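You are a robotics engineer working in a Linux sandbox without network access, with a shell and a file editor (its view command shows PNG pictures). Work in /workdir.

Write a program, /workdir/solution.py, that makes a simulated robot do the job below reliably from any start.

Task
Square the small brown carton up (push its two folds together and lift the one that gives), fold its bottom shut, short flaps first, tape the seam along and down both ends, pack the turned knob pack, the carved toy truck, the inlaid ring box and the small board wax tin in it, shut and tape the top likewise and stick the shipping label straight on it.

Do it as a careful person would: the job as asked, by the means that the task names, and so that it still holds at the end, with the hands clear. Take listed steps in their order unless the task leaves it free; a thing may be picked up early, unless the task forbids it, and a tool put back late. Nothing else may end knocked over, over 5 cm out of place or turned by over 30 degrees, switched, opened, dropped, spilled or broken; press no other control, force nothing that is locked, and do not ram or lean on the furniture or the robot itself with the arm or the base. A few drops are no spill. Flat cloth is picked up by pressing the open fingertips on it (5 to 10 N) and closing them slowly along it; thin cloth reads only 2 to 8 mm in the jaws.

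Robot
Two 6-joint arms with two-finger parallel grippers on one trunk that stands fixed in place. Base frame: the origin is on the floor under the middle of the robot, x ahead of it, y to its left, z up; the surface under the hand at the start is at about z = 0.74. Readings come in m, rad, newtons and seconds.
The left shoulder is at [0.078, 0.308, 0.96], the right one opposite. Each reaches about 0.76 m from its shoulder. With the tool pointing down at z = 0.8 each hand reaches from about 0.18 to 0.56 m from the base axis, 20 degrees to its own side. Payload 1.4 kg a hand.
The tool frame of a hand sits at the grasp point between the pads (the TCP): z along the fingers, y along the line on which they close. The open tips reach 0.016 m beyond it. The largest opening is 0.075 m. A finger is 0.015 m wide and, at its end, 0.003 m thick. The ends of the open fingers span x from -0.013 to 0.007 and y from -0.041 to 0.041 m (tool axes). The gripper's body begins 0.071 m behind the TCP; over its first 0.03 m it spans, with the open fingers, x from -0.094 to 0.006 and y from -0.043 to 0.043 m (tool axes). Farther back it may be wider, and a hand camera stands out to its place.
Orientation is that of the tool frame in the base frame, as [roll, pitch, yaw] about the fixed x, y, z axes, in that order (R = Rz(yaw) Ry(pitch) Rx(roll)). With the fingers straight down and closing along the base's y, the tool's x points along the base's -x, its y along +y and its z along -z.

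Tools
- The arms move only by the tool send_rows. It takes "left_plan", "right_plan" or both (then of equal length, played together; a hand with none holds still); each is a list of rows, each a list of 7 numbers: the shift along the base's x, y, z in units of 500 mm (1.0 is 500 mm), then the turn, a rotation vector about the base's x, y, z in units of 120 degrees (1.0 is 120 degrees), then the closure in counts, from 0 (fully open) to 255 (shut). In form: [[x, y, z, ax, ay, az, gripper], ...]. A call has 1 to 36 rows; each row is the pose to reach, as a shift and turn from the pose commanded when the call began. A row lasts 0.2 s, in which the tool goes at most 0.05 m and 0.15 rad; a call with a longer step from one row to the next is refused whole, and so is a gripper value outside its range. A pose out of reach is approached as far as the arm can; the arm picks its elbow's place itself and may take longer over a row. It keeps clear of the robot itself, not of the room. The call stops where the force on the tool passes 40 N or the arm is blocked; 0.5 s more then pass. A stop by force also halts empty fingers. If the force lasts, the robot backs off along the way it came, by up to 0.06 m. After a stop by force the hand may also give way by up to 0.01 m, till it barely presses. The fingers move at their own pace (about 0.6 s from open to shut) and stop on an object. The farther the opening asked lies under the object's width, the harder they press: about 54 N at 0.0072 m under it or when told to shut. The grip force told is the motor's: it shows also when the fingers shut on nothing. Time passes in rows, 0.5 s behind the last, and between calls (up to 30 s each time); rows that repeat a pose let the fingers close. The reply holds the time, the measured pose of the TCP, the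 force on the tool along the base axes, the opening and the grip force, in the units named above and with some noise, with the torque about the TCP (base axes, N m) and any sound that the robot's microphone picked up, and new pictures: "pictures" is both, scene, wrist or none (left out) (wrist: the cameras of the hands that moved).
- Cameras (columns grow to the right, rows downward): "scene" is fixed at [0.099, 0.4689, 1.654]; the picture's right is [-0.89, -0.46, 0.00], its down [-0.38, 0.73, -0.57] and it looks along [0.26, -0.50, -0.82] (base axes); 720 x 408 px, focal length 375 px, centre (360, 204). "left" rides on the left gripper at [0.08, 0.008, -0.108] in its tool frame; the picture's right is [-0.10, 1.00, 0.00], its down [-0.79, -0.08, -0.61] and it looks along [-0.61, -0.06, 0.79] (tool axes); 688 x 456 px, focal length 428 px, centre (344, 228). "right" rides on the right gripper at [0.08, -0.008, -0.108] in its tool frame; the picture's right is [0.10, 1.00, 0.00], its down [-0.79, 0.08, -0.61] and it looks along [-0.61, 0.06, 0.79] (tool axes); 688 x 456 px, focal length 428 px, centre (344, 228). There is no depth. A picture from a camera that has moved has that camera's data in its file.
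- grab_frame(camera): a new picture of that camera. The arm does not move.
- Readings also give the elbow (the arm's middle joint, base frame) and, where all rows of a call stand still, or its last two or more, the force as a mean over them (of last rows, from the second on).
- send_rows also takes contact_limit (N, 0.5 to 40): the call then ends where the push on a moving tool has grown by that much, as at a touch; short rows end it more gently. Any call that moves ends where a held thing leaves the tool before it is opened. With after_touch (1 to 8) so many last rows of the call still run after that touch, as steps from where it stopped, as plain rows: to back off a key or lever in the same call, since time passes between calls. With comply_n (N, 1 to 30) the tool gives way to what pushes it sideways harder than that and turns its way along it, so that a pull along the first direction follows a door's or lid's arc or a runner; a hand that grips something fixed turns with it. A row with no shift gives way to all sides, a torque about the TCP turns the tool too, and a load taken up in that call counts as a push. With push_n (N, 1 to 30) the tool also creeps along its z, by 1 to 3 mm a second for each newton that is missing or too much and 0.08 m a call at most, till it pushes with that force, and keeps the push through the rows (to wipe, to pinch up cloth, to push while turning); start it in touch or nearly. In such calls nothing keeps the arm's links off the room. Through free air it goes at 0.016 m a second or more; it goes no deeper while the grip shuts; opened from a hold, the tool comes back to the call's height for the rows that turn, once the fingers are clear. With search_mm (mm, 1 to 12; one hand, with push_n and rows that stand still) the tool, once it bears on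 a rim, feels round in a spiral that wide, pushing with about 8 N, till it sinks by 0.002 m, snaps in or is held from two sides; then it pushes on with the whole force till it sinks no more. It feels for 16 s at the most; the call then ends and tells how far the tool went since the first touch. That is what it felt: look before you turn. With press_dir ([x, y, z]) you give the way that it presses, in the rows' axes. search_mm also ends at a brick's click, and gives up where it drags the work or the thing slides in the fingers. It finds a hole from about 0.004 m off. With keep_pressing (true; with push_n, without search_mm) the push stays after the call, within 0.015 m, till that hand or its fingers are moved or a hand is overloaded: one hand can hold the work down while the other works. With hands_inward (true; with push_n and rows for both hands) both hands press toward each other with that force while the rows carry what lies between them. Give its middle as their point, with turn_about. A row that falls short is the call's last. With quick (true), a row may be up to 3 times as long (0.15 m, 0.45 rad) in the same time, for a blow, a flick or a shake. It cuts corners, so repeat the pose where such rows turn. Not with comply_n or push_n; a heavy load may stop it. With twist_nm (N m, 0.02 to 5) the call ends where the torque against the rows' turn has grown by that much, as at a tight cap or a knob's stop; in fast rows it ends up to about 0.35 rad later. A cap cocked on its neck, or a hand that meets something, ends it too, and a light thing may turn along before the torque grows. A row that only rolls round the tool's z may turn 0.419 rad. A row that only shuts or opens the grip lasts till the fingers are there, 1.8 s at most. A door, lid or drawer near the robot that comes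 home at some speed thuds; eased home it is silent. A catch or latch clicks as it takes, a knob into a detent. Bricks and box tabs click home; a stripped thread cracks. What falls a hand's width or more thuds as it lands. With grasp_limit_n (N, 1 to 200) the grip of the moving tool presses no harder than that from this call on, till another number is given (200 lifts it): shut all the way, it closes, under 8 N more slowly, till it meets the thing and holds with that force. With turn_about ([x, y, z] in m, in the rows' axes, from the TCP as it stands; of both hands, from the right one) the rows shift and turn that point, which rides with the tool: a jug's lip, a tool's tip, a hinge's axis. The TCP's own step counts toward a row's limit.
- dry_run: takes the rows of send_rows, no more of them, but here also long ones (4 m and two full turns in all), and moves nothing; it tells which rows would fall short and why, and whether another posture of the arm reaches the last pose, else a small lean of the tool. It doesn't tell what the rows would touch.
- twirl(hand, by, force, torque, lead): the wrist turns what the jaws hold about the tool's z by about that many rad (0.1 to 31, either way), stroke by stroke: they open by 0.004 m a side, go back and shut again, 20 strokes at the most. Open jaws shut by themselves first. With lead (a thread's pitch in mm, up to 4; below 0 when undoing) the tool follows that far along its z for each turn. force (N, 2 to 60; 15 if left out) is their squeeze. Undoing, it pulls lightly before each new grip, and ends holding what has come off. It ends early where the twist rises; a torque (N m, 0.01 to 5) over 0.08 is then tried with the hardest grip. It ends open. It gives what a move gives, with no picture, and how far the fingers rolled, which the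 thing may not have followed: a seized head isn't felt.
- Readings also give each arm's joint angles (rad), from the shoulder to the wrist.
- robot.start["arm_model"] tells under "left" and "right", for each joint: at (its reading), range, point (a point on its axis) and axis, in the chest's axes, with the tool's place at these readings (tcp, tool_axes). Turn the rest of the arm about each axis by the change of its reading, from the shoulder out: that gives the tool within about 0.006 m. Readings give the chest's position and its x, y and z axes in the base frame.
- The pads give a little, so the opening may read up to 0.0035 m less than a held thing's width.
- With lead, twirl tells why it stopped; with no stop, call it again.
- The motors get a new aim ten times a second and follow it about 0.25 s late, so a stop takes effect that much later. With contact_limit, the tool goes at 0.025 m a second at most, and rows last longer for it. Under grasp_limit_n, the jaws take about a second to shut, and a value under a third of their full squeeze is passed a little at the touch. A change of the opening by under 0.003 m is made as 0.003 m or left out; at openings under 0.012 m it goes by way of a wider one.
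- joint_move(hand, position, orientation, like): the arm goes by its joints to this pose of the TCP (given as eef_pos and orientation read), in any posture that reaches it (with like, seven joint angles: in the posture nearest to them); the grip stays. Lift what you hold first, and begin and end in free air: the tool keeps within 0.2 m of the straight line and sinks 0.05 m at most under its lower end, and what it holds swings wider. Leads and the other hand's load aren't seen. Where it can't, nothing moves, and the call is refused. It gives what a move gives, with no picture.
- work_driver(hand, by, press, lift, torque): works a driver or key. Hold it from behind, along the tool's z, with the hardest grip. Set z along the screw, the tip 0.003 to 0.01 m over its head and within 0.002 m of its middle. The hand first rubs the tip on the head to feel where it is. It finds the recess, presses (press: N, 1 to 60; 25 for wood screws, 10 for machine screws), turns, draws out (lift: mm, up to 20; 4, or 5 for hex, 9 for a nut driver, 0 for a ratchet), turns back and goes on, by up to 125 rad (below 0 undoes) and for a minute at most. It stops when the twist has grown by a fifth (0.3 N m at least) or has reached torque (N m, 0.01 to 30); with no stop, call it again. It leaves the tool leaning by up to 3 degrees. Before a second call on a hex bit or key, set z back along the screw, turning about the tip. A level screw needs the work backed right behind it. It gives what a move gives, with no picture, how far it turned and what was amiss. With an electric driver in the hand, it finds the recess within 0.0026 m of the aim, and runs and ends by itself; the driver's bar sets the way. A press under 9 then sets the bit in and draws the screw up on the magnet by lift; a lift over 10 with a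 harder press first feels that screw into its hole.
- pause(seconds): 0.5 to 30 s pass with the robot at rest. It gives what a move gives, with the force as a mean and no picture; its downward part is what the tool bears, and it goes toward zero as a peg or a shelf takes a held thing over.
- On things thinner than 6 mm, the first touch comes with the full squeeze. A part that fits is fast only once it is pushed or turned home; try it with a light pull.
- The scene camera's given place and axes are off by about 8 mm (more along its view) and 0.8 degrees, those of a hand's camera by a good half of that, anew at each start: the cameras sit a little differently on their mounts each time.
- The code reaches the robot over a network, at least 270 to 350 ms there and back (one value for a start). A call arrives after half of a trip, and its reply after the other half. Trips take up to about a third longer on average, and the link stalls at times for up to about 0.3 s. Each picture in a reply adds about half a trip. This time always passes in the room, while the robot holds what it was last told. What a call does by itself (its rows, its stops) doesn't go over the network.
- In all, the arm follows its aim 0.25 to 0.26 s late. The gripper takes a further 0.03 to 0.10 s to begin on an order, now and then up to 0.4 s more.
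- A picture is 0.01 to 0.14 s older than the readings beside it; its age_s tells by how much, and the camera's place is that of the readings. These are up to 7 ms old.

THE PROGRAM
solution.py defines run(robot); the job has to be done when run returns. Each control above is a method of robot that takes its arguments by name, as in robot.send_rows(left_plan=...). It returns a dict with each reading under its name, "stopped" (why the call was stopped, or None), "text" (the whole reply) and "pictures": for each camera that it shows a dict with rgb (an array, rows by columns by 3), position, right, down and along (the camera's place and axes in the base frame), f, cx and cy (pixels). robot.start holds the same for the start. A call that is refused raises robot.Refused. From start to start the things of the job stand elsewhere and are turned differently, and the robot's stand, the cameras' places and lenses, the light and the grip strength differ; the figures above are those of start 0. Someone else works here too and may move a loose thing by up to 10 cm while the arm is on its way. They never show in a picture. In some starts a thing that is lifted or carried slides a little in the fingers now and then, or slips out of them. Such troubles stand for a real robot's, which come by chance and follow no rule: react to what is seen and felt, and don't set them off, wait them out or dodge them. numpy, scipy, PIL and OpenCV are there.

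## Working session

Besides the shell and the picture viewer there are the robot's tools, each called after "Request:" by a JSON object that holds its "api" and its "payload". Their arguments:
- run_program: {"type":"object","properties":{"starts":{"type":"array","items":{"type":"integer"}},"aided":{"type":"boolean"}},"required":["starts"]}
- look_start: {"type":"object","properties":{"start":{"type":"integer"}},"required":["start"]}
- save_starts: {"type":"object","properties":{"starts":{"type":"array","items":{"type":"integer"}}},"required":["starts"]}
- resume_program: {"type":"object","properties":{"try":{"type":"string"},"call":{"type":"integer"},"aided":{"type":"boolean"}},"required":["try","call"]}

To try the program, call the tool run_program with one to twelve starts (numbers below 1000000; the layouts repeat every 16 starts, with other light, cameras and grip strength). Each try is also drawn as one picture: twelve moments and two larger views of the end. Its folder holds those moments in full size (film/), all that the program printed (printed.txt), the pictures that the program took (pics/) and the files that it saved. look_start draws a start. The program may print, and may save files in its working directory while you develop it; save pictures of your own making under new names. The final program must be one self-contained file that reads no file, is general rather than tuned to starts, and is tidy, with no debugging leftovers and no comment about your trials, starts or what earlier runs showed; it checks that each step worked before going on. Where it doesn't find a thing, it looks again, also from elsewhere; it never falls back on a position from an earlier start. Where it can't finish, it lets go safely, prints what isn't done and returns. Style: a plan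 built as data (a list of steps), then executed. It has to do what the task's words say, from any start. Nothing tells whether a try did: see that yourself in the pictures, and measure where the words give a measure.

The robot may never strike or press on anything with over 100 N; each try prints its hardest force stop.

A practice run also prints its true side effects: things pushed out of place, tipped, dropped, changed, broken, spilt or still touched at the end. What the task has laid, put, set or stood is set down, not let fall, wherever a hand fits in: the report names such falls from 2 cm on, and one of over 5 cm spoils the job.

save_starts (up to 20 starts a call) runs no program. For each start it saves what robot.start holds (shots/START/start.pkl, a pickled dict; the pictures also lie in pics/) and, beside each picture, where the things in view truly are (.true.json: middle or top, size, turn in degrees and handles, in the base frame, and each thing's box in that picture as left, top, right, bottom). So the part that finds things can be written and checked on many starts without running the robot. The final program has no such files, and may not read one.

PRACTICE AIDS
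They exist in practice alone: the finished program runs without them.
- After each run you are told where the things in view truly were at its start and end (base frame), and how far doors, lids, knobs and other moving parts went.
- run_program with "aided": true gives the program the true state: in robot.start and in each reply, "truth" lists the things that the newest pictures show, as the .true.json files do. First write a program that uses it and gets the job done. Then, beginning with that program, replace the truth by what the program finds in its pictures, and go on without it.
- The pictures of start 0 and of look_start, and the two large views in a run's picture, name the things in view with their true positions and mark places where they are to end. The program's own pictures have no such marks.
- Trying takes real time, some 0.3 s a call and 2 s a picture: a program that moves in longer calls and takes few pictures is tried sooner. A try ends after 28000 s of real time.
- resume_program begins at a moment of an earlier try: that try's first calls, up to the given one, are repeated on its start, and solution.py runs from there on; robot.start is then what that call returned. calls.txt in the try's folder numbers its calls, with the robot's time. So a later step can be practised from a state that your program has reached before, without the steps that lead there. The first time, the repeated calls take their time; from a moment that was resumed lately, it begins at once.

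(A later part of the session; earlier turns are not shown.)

```bash
cd /workdir; cat fin/f_holds.py
```

```text
# ---------------------------------------------------------------- how the hands stand to the work

def lack(have, want, unit_of_lack):
    """By how much values fall short of what is wanted, as one number."""
    return norm(np.maximum(want - np.asarray(have), 0)) / unit_of_lack


def between(a, b, share): return a + (b - a) * share


class Room:
    """What a piece of work has to keep clear of: boxes, the table's near edge, the robot with its arms' joint offsets,
    and grasps that were missed."""

    def __init__(self, boxes, near, offsets, missed=()): self.boxes, self.near, self.offsets, self.missed = boxes, near, offsets, missed
    def keeps(self, points, mm): return lack(distance(points, self.boxes), mm / 1000, 0.006)
    def bears(self, points, mm): return lack(np.asarray(points)[..., 0], self.near + mm / 1000, 0.005)

    def strain(self, ways, work=(), mm=7):
        """What stands against the hands being at these waypoints, with the boxes of the work about them."""
        strain, arms = [], []
        for hand, way in ways.items():
            q, margin = way.solve(hand)
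            give = jacobian(hand, q, way.pt).T @ way.F / STIFF
            aims = q - self.offsets[hand] + np.outer((0, 1) if way.F.any() else 0, give)
            arms.append([balls(hand, aim) for aim in aims])
            points = hand_points(way.gap / 1000)
            P = way.p + (points[points[:, 2] < -0.01] - way.pt) @ way.R.T
            strain += [lack(np.r_[margin - 0.02, to_limits(aims).min(0)], 0.14, 0.05), lack(-abs(give), -0.14, 0.02),
                       lack(min(leeway(hand, *arm) for arm in arms[-1]), 0.011, 0.004), lack(arms[-1][0][0][3:5, 0], 0.07, 0.015),
                       lack(P[:, 2], TABLE + 0.008, 0.004), self.keeps(P, 15), lack(distance(P, work), mm / 1000, 0.004),
                       lack(arm_room(hand, q, [*self.boxes, *work]), 0.015, 0.005)]
        return strain + [lack([apart(*a[k], *b[k]) for k in (0, -1)], 0.011, 0.005) for a, b in itertools.combinations(arms, 2)]


class Sweep(Room):
    """Gathers the points near the table that a piece of work passes through."""

    def __init__(self, *holds):
        super().__init__([], 0, dict.fromkeys(HANDS, 0))
        self.points = np.zeros((0, 3))
        for hold in holds: hold.strains(self)

    def keeps(self, points, mm):
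        self.points = np.vstack([self.points, points[points[:, 2] < TABLE + 0.09]])
        return 0


class Hold:
    """The hands' waypoints for one piece of work. CHOICES is what is free in them: a likely value and a spread each."""
    CHOICES = {}

    def __init__(self, x, **given):
        vars(self).update(zip(self.CHOICES, x), choices=x, **given)

    @classmethod
    def suited(cls, room, start=(), **given):
        """The choices that strain the arms least; .left_over tells what strain remains."""
        likely, spread = np.array(list(cls.CHOICES.values()), float).T
        first = (np.r_[start, likely[len(start):]] - likely) / spread + 0.3
        fit = least_squares(lambda u: np.r_[cls(likely + u * spread, **given).strains(room), 0.5 * u], first, max_nfev=25, ftol=0.005)
        hold = cls(likely + fit.x * spread, **given)
        hold.left_over = fit.fun[:-len(likely)].max()
        return hold


class Dragging(Hold):
    """Both fingertips press on the flat carton and slide it towards the spot goal, 40 degrees at a time."""
    CHOICES = dict(way_x=(0, 0.04), way_y=(0, 0.04), way_yaw=(0, 12), left_x=(-30, 40), left_y=(20, 40), left_tilt=(18, 6), left_roll=(0, 30),
                   right_x=(140, 40), right_y=(-20, 40), right_tilt=(8, 8), right_roll=(0, 30))
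    MIDDLE, HALF = 75, V(160, 97)       # the x of what is pressed on, and its usable half sizes
    PRESS, PULL = 7, 2.8                # N
    LOST = V(0.004, 0.004, 3)           # by how much the carton usually falls short of a stroke

    @property
    def part(self): return 1 / math.ceil(abs(self.goal[2] - self.carton.spot[2]) / 40 + 0.01)

    def spot(self, share):
        bulge = V(self.way_x, self.way_y, self.way_yaw) * 4 * share * (1 - share)
        return shifted(between(shifted(self.carton.spot, self.MIDDLE), shifted(self.goal, self.MIDDLE), share) + bulge, -self.MIDDLE)

    def press(self, hand, share, up=0, effort=0, pull=ZERO, higher=0):
        x, y, tilt, roll = (getattr(self, f'{hand}_{part}') for part in ('x', 'y', 'tilt', 'roll'))
        top = BOARD + WIDTH * sin(self.carton.skew) * min(up / 30, 1) if self.carton.lying else self.carton.rim
        p = on_table(*self.spot(share))(x, y, top + BOARD + up + higher)
        return Way(p, tool(heading(p - shoulder(hand)), tilt, roll), 0, pull - UP * effort * self.PRESS)

    def strains(self, room):
        tips = V((self.left_x, self.left_y), (self.right_x, self.right_y))
        strain = [lack(-outside(tips - V(self.MIDDLE, 0), self.HALF), 0, 5), lack(norm(tips[0] - tips[1]), 150, 15), lack((-self.left_tilt, -self.right_tilt), -28, 2)]
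        for share in np.linspace(0, 1, 7)[1:]:
            carton = self.carton.but(spot=self.spot(share))
            strain += [room.keeps(skin(carton.boxes(), 0.04), 15), room.bears(carton.frame(self.MIDDLE), 60)]
        for share, up in ((0, 30), (0, 0), (self.part / 2, 0), (self.part, 0), (self.part, 30)):
            ways = {hand: self.press(hand, share, up, 1) for hand in HANDS}
            strain += room.strain(ways) + [room.bears([way.p for way in ways.values()], 25)]
        return strain


class Turning(Dragging):
    """The same on the shut upper end of the standing carton."""
    CHOICES = {**Dragging.CHOICES, 'way_x': (0, 0.01), 'way_y': (0, 0.01), 'left_x': (-75, 20), 'left_y': (0, 20), 'right_x': (75, 20), 'right_y': (0, 20)}
    MIDDLE, HALF, PRESS, PULL, LOST = 0, V(90, 45), 4.5, 3.4, V(0.004, 0.004, 7)


class Squaring(Hold):
    """The left fingertip pins the lower layer of the flat carton; the right one lifts the far fold and pushes it over.

    The layer juts out by less than the fingers are thick, so they have to lean across its edge by ACROSS degrees.
    """
    CHOICES = dict(pin_x=(-25, 18), az=(75, 10), tilt=(35, 3), fold_az=(180, 12), fold_tilt=(29, 3))
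    FOLD_Y, OVER, ACROSS = -45, 137, 29

    def pin(self, y, z, push=0):
        at = self.carton.frame
        return Way(at(self.pin_x, y, z), at.R @ tool(self.az, self.tilt, self.az + 3), 0, at.along(0, max(push - 5, 0) / 4, -push))

    def unpinned(self): return self.pin(-142, 22)

    def fold(self, angle, push=0, out=0):
        at = self.carton.frame; R = at.R @ Ry(-angle)
        r, under = np.interp(angle, (0, 90), (148, 137)) + out, np.interp(angle, (0, 6, 60), (1.5, 7.4, 4))
        force = at.along(-max(sin(angle), angle < 90), 0, cos(angle) * (0.5 if angle < 90 else 1)) * push
        return Way(at(110, self.FOLD_Y, BOARD) + R @ V(r, 0, -under) / 1000, at.R @ tool(self.fold_az, self.fold_tilt, self.fold_az - 90), 0, force)

    def strains(self, room):
        at, pin = self.carton.frame, self.pin(-124, 3, 10)
        strain = [room.bears([at(self.pin_x, -135), at(275, self.FOLD_Y)], 15), room.bears(at(0, 0), 60), lack(self.tilt * sin(self.az), self.ACROSS, 1.5)]
        for angle in (2, 90, 120, self.OVER):
            boxes = self.carton.but(skew=angle).boxes()
            strain += room.strain({'left': pin, 'right': self.fold(angle, 3)}, boxes, 2) + [room.keeps(skin(boxes, 0.04), 10)]
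        return strain + room.strain({'left': self.unpinned(), 'right': self.fold(60)})


class Raising(Hold):
    """The left hand pinches the lying carton's upper long flap, lifts the carton by it and stands it up at the spot goal."""
    CHOICES = dict(x=(0, 25), az=(45, 8), dip=(16, 4), roll=(90, 5), yaw_share=(0.3, 0.3), way_x=(0, 0.04), way_y=(0, 0.04))
    LAG = 30        # how far the lower end may trail behind, mm

    def state(self, angle):
        """The frame of the carton's middle when it has been turned up by angle."""
        k, height = angle / 90, self.carton.but(lying=False).rim - HEIGHT / 2
        x, y = between(self.carton.middle.origin[:2], self.goal[:2], k) + V(self.way_x, self.way_y) * 4 * k * (1 - k)
        yaw = between(self.carton.spot[2], self.goal[2], k + (self.yaw_share - 0.5) * 4 * k * (1 - k))
        z = height * sin(angle) + (WIDTH / 2 + BOARD) * cos(angle) + np.interp(angle, (0, 20, 80, 90), (0, 14, 20, 0))
        return Frame(on_table(x, y)(0, 0, z), Rz(yaw) @ Rx(90 - angle))

    def bent(self, angle): return np.interp(angle, (0, 30, 80, 90), (self.dip, 2, 4, 0))

    def pinch(self, angle, gap=0):
        middle, bent = self.state(angle), self.bent(angle)
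        flap = -bent if angle else self.carton.upper[2]
        hinge = V(self.x + WIDTH / 2 * cos(self.carton.skew), WIDTH / 2 * sin(self.carton.skew) + BOARD / 2, HEIGHT / 2)
        return Way(middle(*hinge + 63 * V(0, -sin(flap), cos(flap))), middle.R @ Rx(-90 - bent) @ tool(self.az, 90, self.roll), gap, pt=ZERO)

    def strains(self, room):
        strain = []
        for angle in (0, 30, 60, 90):
            middle = self.state(angle); boxes = panels(middle, self.carton.skew, self.carton.upper, self.carton.lower)
            strain += room.strain({'left': self.pinch(angle)}, boxes[:7] + boxes[8:], 3) + [room.bears(middle.origin, 60)]
            points, lag = skin(boxes, 0.04), Rz(middle.spot()[2]) @ V(0, self.LAG / 1000, 0)
            if angle: strain.append(room.keeps(np.vstack([points, points[points[:, 2] < TABLE + 0.08] + lag]), 20))
        return strain + room.strain({'left': self.pinch(0, 40).back(60)}) + room.strain({'left': self.pinch(90, 40).back(45)})


class Shifting(Raising):
    """The same pinch moves the standing carton to the spot goal. While it stands on its flaps it is lifted a little."""
    LAG = 0

    def bent(self, angle): return 0

    def state(self, angle):
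        at, lift = on_table(*between(self.carton.spot, self.goal, angle / 90)), 12 * (0 < angle < 90 and self.carton.lower.min() < 45)
        return Frame(at(0, 0, self.carton.rim - HEIGHT / 2 + lift), at.R)


class Folding(Hold):
    """Both hands push a pair of facing flaps in, so that their pushes on the light carton cancel.

    CREASE is the greatest torque that such a flap takes, in N mm. It is pushed to the angle DEEP, the fingers aiming
    PAST degrees farther since they give, and springs back to REST. A flap that is folded already is braced against
    BRACE mm from its hinge.
    """

    def hinge(self, hand):
        """The frame of a hand's flap: x along the hinge, y into the carton, z up."""
        at, k = self.carton.frame, self.FLAPS[hand]
        R, reach = at.R @ Rz(90 * k), LENGTH / 2 if k % 2 else WIDTH / 2
        return Frame(at.origin + R @ V(self.shift * (1 if k < 2 else -1), -reach - BOARD / 2, self.carton.rim - BOARD * (k % 2)) / 1000, R)

    def reach(self, angle): return np.interp(angle, (30, min(self.DEEP, 130)), (60, self.r))

    def push(self, hand, angle, effort=0, out=0, shear=0, lift=0):
        """The fingertip on a flap at this angle. An effort of 1 is the force that the crease usually takes."""
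        hinge, along, normal = self.hinge(hand), V(0, sin(angle), cos(angle)), V(0, -cos(angle), sin(angle))
        inward, aside, yaw, back = (getattr(self, f'{hand}_{part}', 0) for part in ('inward', 'aside', 'yaw', 'back'))
        R = hinge.R @ Rx(inward - np.interp(angle, (85, 130), (0, back))) @ Ry(aside) @ Rz(yaw) @ DOWN
        force = effort * self.CREASE * np.interp(angle, (0, 10, 24, 45, 80, 110), (0.2, 0.55, 1, 1, 0.65, 0.45)) / self.reach(angle)
        return Way(hinge(*along * (self.reach(angle) + lift) + normal * (3.5 + out)), R, 0, hinge.along(*-force * normal - V(shear, 0, 0)))

    def brace(self, hand, effort):
        """The fingertip on a folded flap, which it presses flat so that the carton stays while the other flap is pushed."""
        return self.push(hand, 90, lift=self.BRACE - self.reach(90)).but(F=self.hinge(hand).along(0, 2.5, -14) * effort)

    def felt(self, hand, arm):
        """How far a hand has folded its flap, with what effort, and by how much its tip has sunk towards the hinge."""
        _, y, z = self.hinge(hand).local(arm.pose()[0])
        angle = heading((z, y)) + 4; usual = self.push(hand, angle, 1).F
        return angle, arm.exerts() @ usual / (usual @ usual), self.reach(angle) - math.hypot(y, z)

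    def folded(self, angle): return self.carton.with_flaps(list(self.FLAPS.values()), angle)

    def strains(self, room):
        boxes = self.carton.boxes()
        strain = [room.bears(corners(boxes[::3]).mean(1), 10), room.keeps(skin(boxes[::3], 0.04), 20)]
        for angle, effort, out in ((0, 0, 20), (52, 1.2, 0), (82, 1.2, 0), (self.DEEP, 1, 0))[:3 + (self.DEEP > 90)]:
            ways = {hand: self.push(hand, angle, effort, out) for hand in HANDS}
            flaps = enumerate(self.folded(angle).boxes()[1::3])
            work = [backed(flap, 25) if k in self.FLAPS.values() else backed(backed(flap, -90), self.CLEAR) for k, flap in flaps if k in self.FLAPS.values() or k % 2 == 0]
            strain += room.strain(ways, work, 3)
        return strain


class ShortFolding(Folding):
    CHOICES = dict(shift=(20, 15), r=(39, 4), left_inward=(18, 10), left_aside=(-3, 10), left_yaw=(-20, 30), left_back=(18, 8),
                   right_inward=(-4, 10), right_aside=(-10, 10), right_yaw=(-108, 40), right_back=(14, 8))
    FLAPS, CREASE, DEEP, PAST, REST, BRACE, CLEAR = {'left': 3, 'right': 1}, 320, 147, 9, 84, 8, 9
    SHELL = np.vstack([finger_points(0, side, range(22, 62, 3)) for side in (-1, 1)]) - TIP

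    def strains(self, room):
        flaps, deepest = self.folded(self.DEEP - 9).boxes()[1::3], {k: self.push(hand, self.DEEP - 9) for hand, k in self.FLAPS.items()}
        return super().strains(room) + [lack(distance(way.p + self.SHELL @ way.R.T, [backed(flaps[k], 25)]).min(), 0.001, 0.0015) for k, way in deepest.items()]


class LongFolding(Folding):
    CHOICES = dict(shift=(0, 12), r=(52, 3), left_inward=(35, 8), left_aside=(15, 12), left_yaw=(-80, 40),
                   right_inward=(38, 8), right_aside=(0, 12), right_yaw=(-45, 40))
    FLAPS, CREASE, DEEP, PAST, REST, BRACE, CLEAR = {'left': 2, 'right': 0}, 470, 84, 0, 50, 52, 4


class Taping(Hold):
    """The right hand rolls the gun up the carton's +x wall, along the seam and down the other wall, and tips it to cut.
    The left hand first keeps the long flaps shut, and then steadies the carton from beside the tape."""
    CHOICES = dict(rise=(80, 4), fall=(40, 1), shut_x=(-55, 12), shut_tilt=(24, 5), steady_x=(-10, 25), steady_y=(50, 5),
                   steady_az=(-40, 25), steady_tilt=(25, 5), steady_roll=(-40, 40))
    LOW, END, PAUSE = 66, LENGTH / 2 + BOARD + 10, 52       # the roller: how far down the walls, x at the walls, x while the left hand shifts
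    CUT, GIVE = 20, 7       # the tipping that brings the blade to the wall; how far gun and fingers give under the roller's push, mm
    ROLLER_AT, off = GUN_GRIP.local(ROLLER / 1000) / 1000, ZERO     # off: by how much the roller has been felt to stand off, mm

    def roller(self, x, down, force=ZERO, tipped=0):
        """The roller at x, down mm below where it rolls on the top. The gun leans up from the seam less and less."""
        at, lean = self.carton.frame, np.interp(x, (-115, self.PAUSE), (self.fall, self.rise)) + tipped
        p = at(*self.off + V(x, 0, self.carton.rim + BOARD + 10 - down))
        return Way(p, at.R @ Ry(lean) @ Rx(90) @ GUN_GRIP.R, 0, at.R @ force, self.ROLLER_AT)

    def miss(self, arm):
        """How far an arm's roller stands from its goal, along the carton's axes."""
        return (arm.pose(self.ROLLER_AT)[0] - arm.goal(self.ROLLER_AT).p) @ self.carton.frame.R * 1000

    def shut(self, up, gap, force=ZERO):
        at = self.carton.frame
        return Way(at(self.shut_x, 0, self.carton.rim + BOARD + up), at.R @ tool(0, self.shut_tilt), gap, at.R @ force)

    def steady(self, up, force=ZERO):
        at = self.carton.frame
        return Way(at(self.steady_x, self.steady_y, self.carton.rim + BOARD + up),
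                   at.R @ tool(self.steady_az, self.steady_tilt, self.steady_roll), 0, at.R @ force)

    def gun(self, way):
        R = way.R @ GUN_GRIP.R.T
        return Frame(way.p - R @ ROLLER / 1000, R)

    def strains(self, room):
        shut, steady, push = self.shut(0, 40, V(3, 0, -16)), self.steady(0, V(-3, 0, -16)), V(5.5, 0, 0)
        strain = room.strain({'left': self.shut(50, 75)})
        midway = self.roller(self.PAUSE, 0, -5 * UP)
        for left, right in ((shut, self.roller(self.END + 20, self.LOW)), (shut, self.roller(self.END, 0, -push)), (self.shut(25, 40), midway),
                            (self.steady(30), midway), (steady, self.roller(-30, 0, -6 * UP)), (steady, self.roller(-self.END, 0, push)),
                            (steady, self.roller(-self.END, self.LOW, push)), (steady, self.roller(-self.END - 12, 30)),
                            (steady, self.roller(-self.END - 22, self.LOW, ZERO, self.CUT))):
            gun = self.gun(right); points = gun.origin + GUN_SKIN @ gun.R.T / 1000
            strain += room.strain({'left': left, 'right': right}) + [room.keeps(points, 15), lack(distance(points, [SHELF]), 0.02, 0.005)]
            strain.append(lack(distance(left.p + (hand_points(left.gap / 1000) - TIP) @ left.R.T, gun_boxes(gun)), 0.012, 0.004))
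        return strain


class Tipping(Hold):
    """Both hands squeeze the shut end of the carton, each with one open finger, and lay it down at the spot goal."""
    CHOICES = dict(lean=(45, 3), first=(50, 5), last=(-15, 5))

    def laid(self): return Carton(self.goal, skew=90, lower=self.carton.upper)

    def squeeze(self, hand, angle, force=0, out=0):
        s = SIDE[hand]
        at = on_table(*between(shifted(self.carton.spot, 0, -48), shifted(self.goal, 0, -6), angle / 90))
        R = at.R @ Rx(between(self.first, self.last, angle / 90)) @ tool(90 - 90 * s, self.lean, -90 * s)
        z = 126 * sin(angle) + 120 * cos(angle) + 12 * sin(2 * angle)
        finger = TIP - V(0, 0.0375, 0) * np.sign(R[:, 1] @ at.along(s))
        return Way(at(-s * (LENGTH / 2 + BOARD + out), 0, z), R, 75, at.along(s * force), finger)

    def strains(self, room):
        walls = self.carton.boxes()[::3]
        strain = [room.bears(corners(walls).mean(1), 10), room.keeps(skin(walls + self.laid().boxes(), 0.04), 20)]
        for angle, out in ((0, 25), (0, 0), (45, 0), (90, 0), (90, 25)):
            strain += room.strain({hand: self.squeeze(hand, angle, 7 * (out == 0), out) for hand in HANDS})
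        return strain


class Labelling(Hold):
    """The left hand pinches the jutting end of the label at the spot feeder, peels it off and lays it along the carton's seam.
    The right fingertip keeps it there while the left fingers let go."""
    CHOICES = dict(x=(0, 6), az=(0, 14), dip=(15, 4), lay_dip=(33, 3), dab_az=(130, 25), dab_tilt=(18, 5), dab_roll=(90, 40))
    HALF = LABEL[1] / 2
    aside, askew = 0, 0     # by how much the held label has been seen to be off, in mm and degrees
    deeper = 0              # how much farther in than usual it is pinched, mm

    def pinch(self, at, back, up, dip, gap=0):
        """The fingers on the end of a label, which is back mm behind the frame at and up mm above it."""
        return Way(at(self.x, -back, up), at.R @ Rx(-dip) @ tool(90 + self.az, 90, self.roll), gap, pt=ZERO)

    def peel(self, share, gap=0):
        path = (self.HALF - self.deeper, 50 - self.deeper, 60), (10, 38, 85), (self.dip, 28, 28)
        back, up, dip = (np.interp(share, (0, 0.5, 1), marks) for marks in path)
        return self.pinch(on_table(*self.feeder), back, LABEL_HEIGHT + up, dip, gap)

    def lay(self, angle, gap=0):
        """The label's far end lies in its place, and the held one is raised about it by this angle."""
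        at, back = self.carton.frame, (LABEL[1] - 2) * cos(angle)
        end = Frame(at(self.HALF - back, -self.aside, self.carton.rim + BOARD), at.R @ Rz(-90 - self.askew))
        return self.pinch(end, 0, LABEL[1] * sin(angle), self.lay_dip, gap)

    def hanging(self, x):
        """The label as a box while it hangs over the carton: its held end's place, and its turn and slope."""
        end = Frame(self.carton.frame(*x[:3]), self.carton.frame.R @ Rz(x[3]) @ Ry(x[4]))
        return [end.box((self.HALF, 0, 0), LABEL, Rz(90))]

    def dab(self, x, y, up=0, force=0):
        at = self.carton.frame
        return Way(at(x, y, self.carton.rim + BOARD + up), at.R @ tool(self.dab_az, self.dab_tilt, self.dab_roll), 0, -UP * force)

    def strains(self, room):
        boxes = self.carton.boxes()
        strain = [room.bears(corners(boxes[::3]).mean(1), 10), room.keeps(skin(boxes[::3], 0.04), 20)]
        for way in (self.peel(0, 36).back(40), self.peel(0, 36), self.peel(1)):
            strain += room.strain({'left': way}, boxes, 12)
        for ways in ({'left': self.lay(55)}, {'left': self.lay(7), 'right': self.dab(25, 0, 0, 6)}, {'left': self.lay(7, 8).back(35)},
                     {'right': self.dab(-50, 28, 0, 6)}, {'right': self.dab(50, 28, 0, 6)}):
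            strain += room.strain(ways, boxes, 2)
        return strain


class Arrangement(Hold):
    """Where the carton lies to be squared, where it stands to be shut and taped, and where it is tipped and laid down."""
    PARTS = (Squaring, Raising, ShortFolding, LongFolding, Taping, Tipping, Raising, ShortFolding, LongFolding, Taping)
    CHOICES = dict(flat_x=(0.44, 0.04), flat_y=(-0.1, 0.04), flat_yaw=(-85, 12), x=(0.42, 0.04), y=(-0.12, 0.04), yaw=(-35, 12),
                   tip_x=(0, 0.025), tip_y=(0, 0.025), tip_yaw=(-40, 12), laid_x=(0, 25), laid_y=(-20, 25), laid_yaw=(-5, 10),
                   **{f'{k} {name}': choice for k, part in enumerate(PARTS) for name, choice in part.CHOICES.items()})

    def __init__(self, x, **given):
        super().__init__(x, **given)
        self.flat, self.standing = V(self.flat_x, self.flat_y, self.flat_yaw), V(self.x, self.y, self.yaw)
        self.tipping = self.standing + V(self.tip_x, self.tip_y, self.tip_yaw)
        self.laid = shifted(self.tipping, self.laid_x, self.laid_y, self.laid_yaw)

    def holds(self):
        shut, ends = V(90, 90, 90, 90), V(0, 85, 0, 85)
        inverted, upright = Carton(self.standing, False, 90), Carton(self.standing, False, 90, lower=shut)
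        cartons = (Carton(self.flat), Carton(self.flat, skew=87), inverted, inverted.but(upper=ends), inverted,
                   inverted.but(spot=self.tipping, upper=shut), Carton(self.laid, skew=90, lower=shut), upright, upright.but(upper=ends), upright)
        for k, (part, carton) in enumerate(zip(self.PARTS, cartons)):
            x = [getattr(self, f'{k} {name}') for name in part.CHOICES]
            goal = {Raising: self.standing, Tipping: self.laid}.get(part, carton.spot)
            yield (k, *x, *carton.spot, *goal), part(x, carton=carton, goal=goal)

    def to_come(self, carton):
        """The holds of the work that is still to be done on a carton in this state."""
        return [hold for _, hold in self.holds()][((2, 0), (7, 6))[int(carton.lower.min() > 45)][carton.lying]:]

    def strains(self, room):
        for key, hold in self.holds():
            if key not in self.known: self.known[key] = hold.strains(room)
        return [s for key, _ in self.holds() for s in self.known[key]]
```

```bash
cd /workdir; for r in runs/101_start*; do echo == $r; grep -A9 -E "^  Raising" $r/log.txt | grep -E "Raising|g[0-9] |g40|see" | cut -c1-170; done; grep -h layout runs/101_start*/log.txt
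```

```text
== runs/101_start58
  Raising 0 45 16 90 0.30 0.00 0.00 | 0.0
#179 l[3 -108 175] F[-2 -2 -2] g3 bb=-9 lW=89 c[473 -190 746]-101/3
#181 l[0 78 238] F[-1 -0 0] g3 lW=84 c[365 -156 867]-39/90
#182 l[0 78 238] F[-1 -0 0] g40 lW=84 c[366 -156 866]-39/90
#183 l[-38 77 277] F[-0 -0 0] g40 
  see #192 [412 -102 -38] 0.79 n5 sk83 [-0 0 1 -1] err[-6 -5 0]1
  Raising 0 45 16 90 0.30 0.00 0.00 | 0.0
#655 l[4 -109 172] F[-1 -1 -2] g3 ft=-11 lW=89 c[435 -103 897]-91/178
#656 l[1 75 169] F[0 0 -0] g3 lW=89 c[473 -50 794]-39/90
  see #667 [419 -112 -39] 0.80 n5 sk90 [1 4 2 1] err[-5 -5 2]0
== runs/101_start60
  Raising -2 44 16 90 0.29 -0.01 -0.00 | 0.0
#205 l[-1 -110 173] F[-0 -1 -2] g2 bb=-11 lW=90 c[476 -205 744]-98/1
#207 l[-2 76 242] F[-0 0 -0] g2 lW=84 c[356 -175 867]-39/90
#208 l[-2 74 242] F[-0 0 -0] g40 lW=84 c[357 -175 866]-39/90
#209 l[-41 76 275] F[-0 -0 1] g40 
  see #218 [410 -120 -40] 0.86 n5 sk84 [0 -1 1 -1] err[-3 0 0]-1
  [-5 -7] [0.1 0.1] [0 1];  [11 12] [1.3 1.2] [2 4] 14 14;  [23 28] [1.2 0.9] [4 4] 26 29;  [38 43] [0.9 0.8] [3 -0] 39 44;  [54 55] [0.9 0.7] [-1 -1] 53 56;  [72 71] [0.
  Raising -2 43 18 89 0.30 0.00 0.00 | 0.1
#441 l[3 -109 176] F[0 -0 -3] g3 ft=-12 lW=88 c[429 -98 899]-90/178
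#442 l[1 74 172] F[1 0 -1] g2 lW=88 c[465 -68 795]-39/90
#443 l[1 76 172] F[0 0 -1] g40 lW=88 c[465 -68 792]-39/90
#444 l[-41 77 203] F[-0 0 0] g40 
  see #453 [415 -128 -38] 0.70 n5 sk90 [3 2 3 2] err[-3 -1 2]1
== runs/101_start61
  Raising -11 40 16 90 0.48 -0.05 0.00 | 0.6
#124 l[-2 -110 172] F[-0 -1 -2] g3 bb=-9 lW=86 c[469 -232 744]-100/2
#126 l[-8 75 239] F[0 0 -0] g3 lW=80 c[352 -209 867]-38/90
#127 l[-8 75 239] F[0 0 -0] g40 lW=80 c[352 -209 866]-38/90
#128 l[-49 75 272] F[-0 0 0] g40 
  see #137 [402 -167 -40] 0.83 n5 sk80 [2 0 -0 3] err[-2 -12 0]-2
  Raising -3 51 27 84 0.28 -0.00 0.01 | 0.2
#329 l[7 -104 186] F[1 0 -5] g3 ft=-23 lW=87 c[367 -183 900]-90/177
#330 l[1 72 173] F[-0 0 -1] g2 ft=-4 lW=87 c[452 -107 796]-33/90
#331 l[1 73 173] F[0 0 -1] g40 ft=-6 lW=87 c[451 -107 792]-33/90
#332 l[-35 74 209] F[0 -0 0] g40 
  see #341 [406 -186 -33] 0.70 n5 sk90 [5 3 -4 1] err[5 -14 2]0
== runs/101_start62
  Raising -1 45 16 90 0.30 -0.00 0.00 | 0.0
#244 l[3 -110 173] F[0 0 -2] g2 bb=-9 lW=89 c[457 -203 745]-110/3
#246 l[-0 76 241] F[-0 -0 -0] g2 lW=82 c[352 -170 868]-40/90
#247 l[-0 77 239] F[-1 -0 0] g40 lW=82 c[353 -171 866]-40/90
#248 l[-40 77 276] F[-1 -0 1] g40 
  see #257 [407 -117 -40] 0.80 n5 sk82 [-1 2 1 1] err[-4 0 0]-0
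  Raising 0 47 22 85 0.30 0.00 0.00 | 0.2
#442 l[5 -107 177] F[-0 -1 -4] g3 ft=-18 lW=89 c[412 -101 898]-91/179
#443 l[4 75 170] F[-1 0 0] g2 ft=-3 lW=89 c[459 -70 795]-37/90
  see #454 [409 -128 -36] 0.73 n5 sk90 [3 1 -0 2] err[-5 0 2]1
== runs/101_start64
  Raising 0 45 16 90 0.30 0.00 0.00 | 0.0
  Raising 0 45 16 90 0.30 0.00 0.00 | 0.0
#131 l[7 -107 177] F[-2 -3 -1] g3 bb=-10 lW=88 c[456 -194 746]-104/3
#133 l[1 74 242] F[-1 0 -0] g3 lW=84 c[340 -157 868]-43/90
#134 l[-1 75 238] F[-1 0 1] g40 lW=84 c[339 -158 866]-43/90
#135 l[-37 76 274] F[-1 -0 1] g40 
  see #144 [402 -105 -42] 0.82 n5 sk84 [-0 3 1 2] err[3 5 0]1
  [-5 -5] [0.4 0.2] [-0 -0];  [12 12] [1.2 1.2] [2 2] 15 15;  [25 26] [1.0 0.9] [3 3] 28 29;  [40 47] [0.9 0.6] [2 -4] 42 49;  [56 61] [0.8 0.8] [-1 -4] 56 63;  [71 80] [
  Raising -5 44 20 88 0.30 0.00 0.00 | 0.1
#335 l[2 -108 177] F[2 2 -5] g3 ft=-15 lW=88 c[428 -96 900]-93/178
#336 l[-2 75 172] F[-0 0 -0] g3 ft=-2 lW=88 c[454 -54 794]-41/90
  see #347 [409 -111 -41] 0.77 n5 sk90 [3 1 -1 4] err[4 4 2]1
== runs/101_start65
  Raising -13 39 16 90 0.15 -0.01 -0.00 | 1.2
#147 l[-11 -109 172] F[-2 -2 -1] g2 bb=-10 lW=89 rb=2 c[469 -237 745]-88/3
#148 l[3 63 299] F[0 1 -6] g2 bb=-27 bt=-7 lW=86 rb=2 c[400 -244 869]-45/63
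#149 l[-7 72 264] F[-1 1 -2] g40 bb=-11 lt=2 lW=84 c[404 -233 854]-47/62
#150 l[-56 73 270] F[-1 1 1] g40 bb=-11 lt=2 lW=85 c[318 -174 865]-78/67
  see #159 [291 -128 -27] 0.11 n5 sk92 [49 84 50 84] err[42 -51 52]65
  see #170 [286 -126 -30] 0.12 n10 sk93 [53 84 58 5] err[39 -48 58]62
== runs/101_start67
  Raising -9 41 16 90 0.27 -0.01 0.01 | 2.6
#359 l[25 -115 168] F[4 6 -3] g3 bb=-8 ft=4 lW=76 c[397 -261 746]-117/4
#361 l[1 73 236] F[-1 1 -0] g3 ft=4 lW=75 c[291 -200 867]-57/90
#362 l[1 74 236] F[-2 1 -0] g40 ft=4 lW=75 c[291 -201 866]-56/90
#363 l[-41 74 266] F[-2 1 1] g40 
  see #372 [366 -181 -57] 0.64 n5 sk75 [3 2 2 -1] err[4 -1 0]-1
  Raising -45 45 22 90 0.31 -0.00 0.00 | 0.8
#641 l[-41 -109 177] F[2 1 -1] g3 ft=-15 lW=88 c[344 -221 897]-98/178
#642 l[-46 75 173] F[4 1 -3] g3 lW=88 c[428 -129 798]-55/90
#643 l[-45 75 172] F[3 1 -2] g40 lW=88 c[428 -129 792]-55/90
#644 l[-83 77 206] F[2 0 -1] g40 
  see #653 [367 -179 -57] 0.57 n5 sk90 [5 8 1 1] err[9 -1 2]-2
== runs/101_start69
  Raising -1 44 16 90 0.30 -0.00 0.00 | 0.0
  Raising -1 44 16 90 0.30 -0.00 0.00 | 0.0
#156 l[2 -110 171] F[-1 -2 -1] g2 bb=-10 ft=2 lW=90 c[464 -197 744]-106/2
#158 l[-1 78 243] F[0 -0 -1] g2 bb=2 ft=2 lW=83 c[349 -171 868]-42/90
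#159 l[-1 78 243] F[0 -0 -1] g40 ft=2 lW=83 c[350 -172 866]-41/90
#160 l[-39 79 276] F[-1 -0 1] g40 
  see #169 [413 -118 -41] 0.77 n5 sk81 [1 5 3 3] err[-0 6 0]-0
  Raising 7 40 20 88 0.30 0.00 0.00 | 0.2
#346 l[12 -109 174] F[-1 -1 -2] g3 ft=-13 lW=87 c[423 -107 897]-87/178
#347 l[7 76 171] F[1 0 -1] g2 lW=87 c[457 -69 793]-40/90
#348 l[6 76 169] F[0 0 -0] g40 lW=87 c[457 -69 792]-40/90
#349 l[-35 78 200] F[-1 -0 1] g40 
  see #358 [414 -126 -40] 0.75 n5 sk90 [3 4 2 3] err[4 6 2]-0
== runs/101_start70
  Raising -2 44 16 90 0.26 -0.01 -0.02 | 0.0
#164 l[3 -108 174] F[-1 -2 -2] g3 bb=-9 lW=89 c[462 -189 745]-97/3
#166 l[-1 76 239] F[-0 0 0] g3 lW=85 c[354 -156 867]-44/90
  see #177 [407 -112 -46] 0.70 n5 sk85 [-0 3 0 2] err[-1 -8 0]-2
  Raising -2 44 18 89 0.35 -0.01 -0.00 | 0.1
#375 l[3 -110 177] F[0 -0 -3] g3 ft=-11 lW=88 c[423 -124 899]-92/177
#376 l[-3 76 168] F[0 0 -0] g3 lW=88 c[464 -48 796]-43/90
  see #387 [409 -114 -45] 0.65 n5 sk90 [1 3 -1 2] err[8 -9 2]-2
== runs/101_start71
  Raising 0 45 16 90 0.30 0.00 0.00 | 0.0
#157 l[3 -110 171] F[-1 -1 -1] g3 bb=-10 lW=88 c[467 -124 744]-92/2
#158 l[1 79 242] F[0 -0 -0] g3 lW=82 c[358 -155 867]-41/90
#159 l[-0 79 240] F[-0 -0 0] g40 lW=82 c[358 -155 866]-40/90
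#160 l[-39 78 276] F[0 -0 0] g40 
  see #169 [414 -105 -41] 0.84 n5 sk81 [-1 2 0 -1] err[-2 -1 0]-1
  Raising 0 47 22 85 0.30 0.00 0.00 | 0.2
#379 l[5 -104 182] F[-0 -1 -4] g3 ft=-18 lW=88 c[395 -94 901]-98/177
#380 l[3 75 172] F[-0 0 -1] g2 ft=-3 lW=88 c[461 -54 796]-37/90
#381 l[3 75 171] F[-0 0 -0] g40 ft=-3 lW=88 c[460 -54 792]-37/90
#382 l[-36 77 205] F[-1 0 1] g40 
  see #391 [411 -118 -38] 0.82 n5 sk90 [1 1 -2 0] err[1 -4 2]-1
== runs/101_start72
  Raising 0 45 16 90 0.30 0.00 0.00 | 0.0
#151 l[1 -108 177] F[-1 -1 -2] g3 bb=-9 lW=89 rb=2 c[466 -189 745]-106/3
#153 l[-0 75 242] F[-1 0 -0] g3 lW=84 rb=2 c[354 -144 869]-44/90
#154 l[-3 75 237] F[-1 0 1] g40 lW=84 c[352 -143 866]-44/90
#155 l[-41 77 275] F[-0 -0 1] g40 
  see #165 [400 -96 -45] 0.75 n5 sk84 [-1 3 -2 -0] err[-7 -9 0]-1
  [-6 -6] [-0.2 0.4] [1 1];  [10 11] [1.4 1.2] [2 3] 14 14;  [21 24] [1.1 0.9] [3 4] 24 27;  [33 35] [1.0 0.9] [4 3] 37 38;  [48 50] [0.9 0.8] [1 -2] 50 54;  [66 64] [0.7
  Raising 0 45 16 90 0.30 0.00 0.00 | 0.0
#591 l[6 -111 177] F[0 0 -2] g3 ft=-10 lW=88 c[437 -100 898]-92/178
#592 l[2 77 171] F[1 -0 -1] g3 lW=88 c[467 -36 795]-43/90
#593 l[2 77 170] F[1 -0 -0] g40 lW=88 c[466 -36 792]-43/90
#594 l[-38 76 205] F[-0 0 0] g40 
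  see #603 [404 -95 -44] 0.75 n5 sk90 [2 2 -0 5] err[-4 -9 2]-1
== runs/101_start75
  Raising -0 45 16 90 0.30 -0.00 0.00 | 0.0
#129 l[2 -109 172] F[1 1 -3] g3 bb=-9 lW=90 c[463 -216 745]-114/3
#131 l[24 70 308] F[0 0 -7] g3 bb=-14 bt=-6 lW=86 c[382 -197 905]-43/76
#132 l[0 75 250] F[0 0 -1] g40 lW=86 c[390 -124 847]-44/58
#133 l[-39 77 276] F[-1 -0 1] g40 lW=89 c[392 -123 848]-44/59
  see #142 [500 -59 -49] 0.12 n5 sk94 [-6 -1 4 84] err[29 45 17]-5
  see #153 [491 -50 -49] 0.11 n10 sk88 [-7 -3 4 45] err[9 44 17]-5
  see #164 [481 -125 -160] 0.07 n15 sk89 [-1 -3 0 3] err[-155 -13 -0]67
  TROUBLE #166 stand_up: the carton is not to be seen as it should be
  Raising 0 45 16 90 0.30 0.00 0.00 | 0.0
  see #209 [370 -183 -136] 0.46 n5 sk91 [13 -9 -0 5] err[-26 16 -0]-89
  see #219 [368 -183 -136] 0.48 n9 sk91 [10 -9 -1 3] err[-25 15 -0]-89
  see #230 [367 -182 -136] 0.48 n14 sk91 [12 -7 -1 4] err[-25 13 -0]-89
  Raising 0 45 16 90 0.30 0.00 0.00 | 0.0
  see #249 [380 -194 -137] 0.44 n5 sk91 [14 -6 -0 3] err[-26 30 -0]90
  see #260 [380 -194 -137] 0.46 n10 sk91 [14 -6 1 2] err[-26 30 -0]-90
  see #271 [371 -186 -136] 0.52 n15 sk91 [4 -15 -1 3] err[-25 18 -0]-89
  Raising 0 45 16 90 0.30 0.00 0.00 | 0.0
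  see #289 [371 -184 -136] 0.52 n5 sk90 [3 -14 -1 0] err[-27 17 -0]-89
  Raising 0 45 16 90 0.30 0.00 0.00 | 0.0
  see #307 [371 -187 -136] 0.51 n5 sk89 [3 -17 -0 2] err[-24 20 -0]-89
  layout [460 -197 -103] [420 -110 -38] [430 -102 -83] [422 -104 -92] [0.3]
  layout [466 -201 -98] [418 -121 -39] [422 -114 -82] [426 -98 -92] [0.7]
  layout [462 -244 -100] [415 -176 -39] [392 -198 -88] [360 -195 -97] [2.3 1.0]
  layout [447 -196 -110] [417 -124 -39] [433 -112 -74] [426 -100 -88] [0.7]
  layout [467 -195 -101] [413 -105 -42] [427 -98 -82] [427 -93 -96] [0.3]
  layout [454 -234 -89] [404 -183 -43] [418 -191 -83] [413 -177 -94] [0.6]
  layout [376 -279 -127] [376 -183 -55] [371 -230 -95] [348 -225 -100] [0.9]
  layout [454 -201 -107] [417 -126 -41] [435 -119 -76] [429 -107 -89] [0.6]
  layout [456 -201 -98] [417 -116 -45] [424 -129 -88] [419 -132 -94] [5.0 0.6]
  layout [462 -131 -89] [418 -112 -41] [432 -106 -82] [422 -102 -95] [0.8]
  layout [451 -191 -107] [411 -96 -44] [429 -96 -86] [428 -98 -93] [3.2 0.8]
  layout [477 -171 -98] [415 -109 -41] [441 -94 -76] [445 -84 -90] [4.5 0.5]
```

```bash
cd /workdir; cat fin/c_things.py; cat src/devtail.py
```

```text
# ---------------------------------------------------------------- the things

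BOARD, FLAP = 3.5, 75.5                 # the card's thickness and a flap's length, mm
LENGTH, WIDTH, HEIGHT = 220, 150, 101   # the carton inside, mm
GOODS = {'knob pack': (80, 48, 36), 'toy truck': (92, 44, 38), 'ring box': (52, 52, 38), 'wax tin': (56, 56, 30)}
LABEL, LABEL_HEIGHT, LEAFLET_LEAN = (76, 114, 0.2), 75, 35
ROLL, ROLLER = V(40, 8, 29), V(151, -52, 29)    # the tape roll's and the roller's middles in the gun's frame
GUN_GRIP = Frame((-0.055, -0.018, 0.025), tool(180, -12))       # the tool's place on the gun while it tapes


def panels(frame, skew, upper, lower):
    """The carton's twelve panels as boxes, about the middle of its walls: x along the seam, z along the tube.

    Walls and flaps go round from the long wall at -y; a flap is 0 degrees open and 90 shut.
    """
    slant = V(cos(skew), sin(skew), 0) * WIDTH / 2; long = V(LENGTH / 2, 0, 0)
    folds = [-long - slant, long - slant, long + slant, -long + slant]; boxes = []
    for k in range(4):
        a, b = folds[k], folds[(k + 1) % 4]
        width = norm(b - a); u = (b - a) / width; inward = V(-u[1], u[0], 0)
        half = HEIGHT / 2 - BOARD * (k % 2)
        boxes.append(frame.box((a + b - inward * BOARD) / 2, (width, BOARD, 2 * half), np.c_[u, inward, UP]))
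        for end, angle in ((1, upper[k]), (-1, lower[k])):
            out, under = UP * end * cos(angle) + inward * sin(angle), inward * cos(angle) - UP * end * sin(angle)
            boxes.append(frame.box((a + b + out * FLAP - under * BOARD) / 2 + UP * end * half,
                                   (width - 2 * BOARD, BOARD, FLAP), np.c_[u, under, out]))
    return boxes


def backed(panel, mm):
    """A panel's box made thicker by mm on its inner face, or on its outer face where mm is negative."""
    middle, axes, half = panel
    return middle + axes[:, 1] * mm / 2000, axes, half + V(0, abs(mm) / 2000, 0)


class Carton:
    """The carton's state. Its frame lies on the table: under the lower long wall's middle while the carton
    lies (the upper end then points along -y), and under the carton's middle while it stands."""

    def __init__(self, spot, lying=True, skew=2, upper=(0, 0, 0, 0), lower=(0, 0, 0, 0)):
        self.spot, self.lying, self.skew, self.upper, self.lower = V(*spot), lying, skew, V(*upper), V(*lower)

    def but(self, **changes): return Carton(**{**vars(self), **changes})

    @property
    def frame(self): return on_table(*self.spot)

    @property
    def rim(self):
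        """The height of the long flaps' upper hinges while it stands, mm."""
        return HEIGHT + (BOARD if self.lower.min() > 45 else FLAP)

    @property
    def middle(self):
        at = self.frame
        if self.lying: return Frame(at(WIDTH / 2 * cos(self.skew), 0, BOARD + WIDTH / 2 * sin(self.skew)), at.R @ Rx(90))
        return Frame(at(0, 0, self.rim - HEIGHT / 2), at.R)

    def boxes(self): return panels(self.middle, self.skew, self.upper, self.lower)
    def with_flaps(self, flaps, angle): return self.but(upper=np.where(np.isin(range(4), flaps), angle, self.upper))

    def variants(self):
        """The states in which one upper flap, or a pair, stands quite otherwise."""
        for pair, angles in (((1, 3), (5, 45, 84)), ((0, 2), (5, 50, 90))):
            for flaps, angle in itertools.product((pair, *pair), angles):
                if abs(self.upper[np.ravel(flaps)] - angle).min() > 25: yield self.with_flaps(flaps, angle)


def block(size, middle): return V(*middle) + SIGNS * size / 2
def disc(r, z, x=0, y=0): return np.array([(x + r * cos(a), y + r * sin(a), z) for a in range(0, 360, 15)])
def gun_boxes(at): return [at.box(ROLL, (100, 100, 58)), at.box((-85, -18, 27), (140, 30, 34)), at.box((125, -35, 29), (80, 60, 58))]


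GUN_SKIN = np.vstack([disc(r, z, *c[:2])[::k] for r, c, k in ((55, ROLL, 2), (12, ROLLER, 4)) for z in (0, 58)] + [block((140, 24, 34), (-85, -18, 27))])


def shape(name, spot):
    """A thing's boxes where it stands at spot (x, y and yaw)."""
    at = on_table(*spot)
    if name == 'gun': return gun_boxes(at)
    if name == 'feeder': return [at.box((0, 26, 37.5), (120, 118, 75)), at.box((0, 0, LABEL_HEIGHT), LABEL)]
    if name == 'leaflet': return [at.box((110, 0, 124), (30, 520, 330), Ry(LEAFLET_LEAN))]
    return [at.box((0, 0, GOODS[name][2] / 2), GOODS[name])]


# ======== dev
import os, pickle, resource, sys, time
def fmt(v, k=0): return '[' + ' '.join(f'{x:.{k}f}' for x in v) + ']'
def _slim(v):
    w = copy.copy(v)
    for k in ('light', 'strength', 'hue', 'brown', 'hidden'): vars(w).pop(k, None)
    return w
FOLDS = True
class Dev(Job):
    n = 0; T = {}; trace = False; shots = []; gaps = []
    def call(s, name, **a):
        r = Job.call(s, name, **a); s.n += 1
        if r.get('truth'): s.T = {**s.T, **{t['name'].replace('small brown ', ''): t for t in r['truth']}}
        if r.get('stopped') or 'out of reach' in r.get('text', ''): print(f'  #{s.n} NOTE', str(r['stopped'])[:90], [l[:120] for l in r['text'].split('\n') if 'reach' in l])
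        s.sounds = [l for l in r.get('text', '').split('\n') if l.startswith('heard')]
        if s.sounds and not s.trace: print(f'  #{s.n}', *s.sounds)
        s.gaps = s.gaps + [f'{a.gap:.1f}' for a in s.arms.values() if a.opening == 0 and a.gap < 1 and a.hand == 'left']
        if name == 'joint_move': print(f'  #{s.n} realigned', a['hand'])
        return r
    def move(s, ways, **k):
        ok = Job.move(s, ways, **k)
        if s.trace and not any(w.joints for ws in ways.values() for w in (ws if isinstance(ws, list) else [ws])): s.say({h: (w[-1] if isinstance(w, list) else w).pt for h, w in ways.items()})
        return ok
    def log(s, c, share, views):
        s.views = views; o = f'  see #{s.n} {fmt(c.spot * V(1000, 1000, 1))} {share:.2f} n{len(views)}'
        if c.skew > 20: o += f' sk{c.skew:.0f} {fmt(c.upper)}'
        if 'carton' in s.T:
            t = s.T['carton']; m = panels(c.middle, c.skew, c.upper, c.lower)
            k = min((0, 2), key=lambda k: norm(m[3 * k][0] - t['centre'])); o += f" err{fmt((m[3 * k][0] - t['centre']) @ c.frame.R * 1000)}{wrap(c.spot[2] - t['yaw'], 180):.0f}"
        print(o)
    def log_layout(s, plans): a = s.layout; print('  layout', *[fmt(x * [1000, 1000, 1]) for x in (a.flat, a.standing, a.tipping, a.laid)], fmt([p.left_over for p in plans], 1))
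    def log_hold(s, h): print(' ', type(h).__name__, ' '.join(f'{getattr(h, n):.{0 if abs(c[1]) > 1 else 2}f}' for n, c in h.CHOICES.items()), f'| {h.left_over:.1f}')
    def log_choice(s, name, b):
        t = f'  {name[:4]} #{s.n} {b[0]:.1f} ' + (f'{b[1][0]}{deg(math.acos(-b[2].R[2, 2])):.0f}' + fmt(s.spots[name] * V(1000, 1000, 1)) + fmt(b[3] * V(1000, 1000, 1)) if len(b) > 1 else '')
        if t != getattr(s, 'said', ''): print(t)
        s.said = t
    def log_fold(s, a, f, k):
        if FOLDS: print(' ', fmt(a), fmt(f, 1), fmt(k), *[f"{t['now']:.0f}" for n, t in sorted(s.T.items()) if 'now' in t and 'flap' in n and 8 < t['now'] and abs(t['now'] - 90) > .35], end=';')
    def log_text(s, t): 'by_right' in t or 'direct' in t or print(' ', t)
    def shot(s, im):
        s.shots = s.shots + [cv2.resize(np.ascontiguousarray(im), (344, 228), interpolation=cv2.INTER_AREA)]
        rows = [np.hstack((s.shots + [s.shots[0] * 0] * 3)[k:k + 4]) for k in range(0, len(s.shots), 4)]; cv2.imwrite('peek.png', np.vstack(rows)[..., ::-1])
    def log_tape(s, c, views):
        print('  tape', fmt(c, 2), s.state()); at = s.carton.frame; e = 113.5
        u, y = np.meshgrid(np.arange(-200, 201, 1.), np.arange(-75, 76, 1.)); X = at.origin + np.stack([np.clip(u, -e, e), y, s.carton.rim + BOARD - np.maximum(abs(u) - e, 0)], -1) @ at.R.T / 1000
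        N = np.stack([np.sign(u) * (abs(u) > e), 0 * u, 1. * (abs(u) <= e)], -1) @ at.R.T; out = np.zeros((*u.shape, 3))
        for m in (u < -e, abs(u) <= e, u > e):
            def worth(v): d = v.p - X[m]; return np.nan_to_num(laid_on(v, v.light * 0 + 1, X) [m] * (d * N[m]).sum(-1) / norm(d, axis=-1)).mean()
            v = max(views, key=worth); uv = v.px(X).astype('float32'); im = cv2.remap(v.rgb, uv[..., 0], uv[..., 1], cv2.INTER_LINEAR)[m].astype(float)
            out[m] = im * 150 / np.percentile(im.max(1), 60).clip(10)
        for k in range(0, 81, 20): out[:8, [int(200 + e + k), int(200 - e - k)]] = 255
        s.shot(out.clip(0, 255).astype('uint8'))
    def log_hang(s, x, share, views, boxes):
        t = s.T.get('shipping label'); print('  hang', fmt(x, 1), f'{share:.2f}', t and wrap(t['yaw'] + 90 - s.T['carton']['yaw'], 180))
        for v in views:
            im = v.rgb.copy(); cv2.polylines(im, [cv2.convexHull(v.px(corners(boxes)[0]).astype('int32'))], True, (255, 0, 255)); s.shot(im)
    def say(s, pts):
        o = f'#{s.n}'; at = s.carton.frame
        for h, pt in pts.items():
            a = s.arms[h]; o += f" {h[0]}{fmt(at.local(a.pose(pt)[0]))} F{fmt(a.exerts(pt) @ at.R)}" + (f' g{a.gap:.0f}' if 0.5 < a.gap < 73 else '')
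        now = s.state(); print(o, now if now != getattr(s, 'was', '') else '', *s.sounds); s.was = now
    def state(s):
        T = s.T
        o = ' '.join(f"{''.join(w[0] for w in n.split()[1:-1])}{'W' if 'wall' in n else ''}={t['now']:.0f}" for n, t in sorted(T.items()) if 'now' in t and abs(t['now']) >= 1.5 and n not in ('carton back wall', 'carton right wall') and (s.carton.lower.min() < 45 or 'bottom' not in n))
        if 'carton' in T: o += f" c{fmt(V(*T['carton']['centre']) * 1000)}{T['carton']['yaw']:.0f}/{T['carton']['tilt']}"
        return o
def _enc(o):
    if isinstance(o, (Arm, Eyes, Carton, Frame, Way, View, Hold)): return ('@', type(o).__name__, {k: _enc(v) for k, v in vars(_slim(o) if isinstance(o, View) else o).items() if k != 'bot'})
    if isinstance(o, dict): return {k: _enc(v) for k, v in o.items()}
    if isinstance(o, (list, tuple)): return type(o)(map(_enc, o))
    return o
def _dec(o):
    if isinstance(o, tuple) and len(o) == 3 and isinstance(o[0], str) and o[0] == '@':
        x = object.__new__(globals()[o[1]]); vars(x).update(_dec(o[2])); return x
    if isinstance(o, dict): return {k: _dec(v) for k, v in o.items()}
    if isinstance(o, (list, tuple)): return type(o)(map(_dec, o))
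    return o
def save_state(job, path, views=False):
    pickle.dump(_enc({k: v for k, v in vars(job).items() if k not in ('robot', 'reply', 'left', 'right', 'trace', 'shots') and (views or k != 'views')}), open(path, 'wb'))
def load_state(path, robot=None):
    job = Dev(robot) if robot else object.__new__(Dev)
    vars(job).update(_dec(pickle.load(open(path, 'rb')))); job.eyes.bot = job; job.left, job.right = job.arms['left'], job.arms['right']
    job.heard = ''; vars(job).setdefault('holding', {}); vars(job).setdefault('doubts', []); vars(job).setdefault('missed', [])
    if job.layout and hasattr(job.layout, '8 lean'):
        L = job.layout; old = {'5': '8', '6': '9', '7': '5', '8': '6', '9': '7'}
        job.layout = Arrangement([getattr(L, old.get(n[0], n[0]) + n[1:], c[0]) for n, c in Arrangement.CHOICES.items()], known={})
    if robot:
        for a in job.arms.values(): a.take(robot.start)
    return job
_print, _t0 = print, time.time()
def print(*a, **k):
    with open(os.environ.get('LOG', 'log.txt'), 'a') as f: _print(*a, **k, file=f)
if os.getcwd() == '/workdir' and os.path.basename(sys.argv[0]) != 'solution.py' and 'TOOLS' in globals(): print = _print
def run(robot):
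    import traceback
    job = load_state(f'/workdir/runs/{RESUME}/s{FIRST}.pkl', robot) if RESUME else Dev(robot)
    for k, (what, *step) in enumerate(PLAN):
        if not FIRST <= k <= LAST: continue
        job.trace = k in TRACE; t = time.process_time()
        try: ok = work(job, *step)
        except Exception: ok = False; job.trouble = traceback.format_exc()[-700:]
        if not ok:
            print(f'FAILED {k} {what} #{job.n}:', job.trouble); _print(f'FAILED {k} {what} #{job.n}:', job.trouble); save_state(job, 'fail.pkl', True); return
        if k in (5, 17, 18): print('  gaps', {g: job.gaps.count(g) for g in sorted(set(job.gaps))})
        job.gaps = []
        save_state(job, f's{k + 1}.pkl', True); vars(job).pop('views', None)
        print(f'{k} {what} #{job.n} cpu{time.process_time() - t:.0f} real{time.time() - _t0:.0f} m{resource.getrusage(0).ru_maxrss // 1024}', job.state() if job.trace else '')
    _print('done')
```

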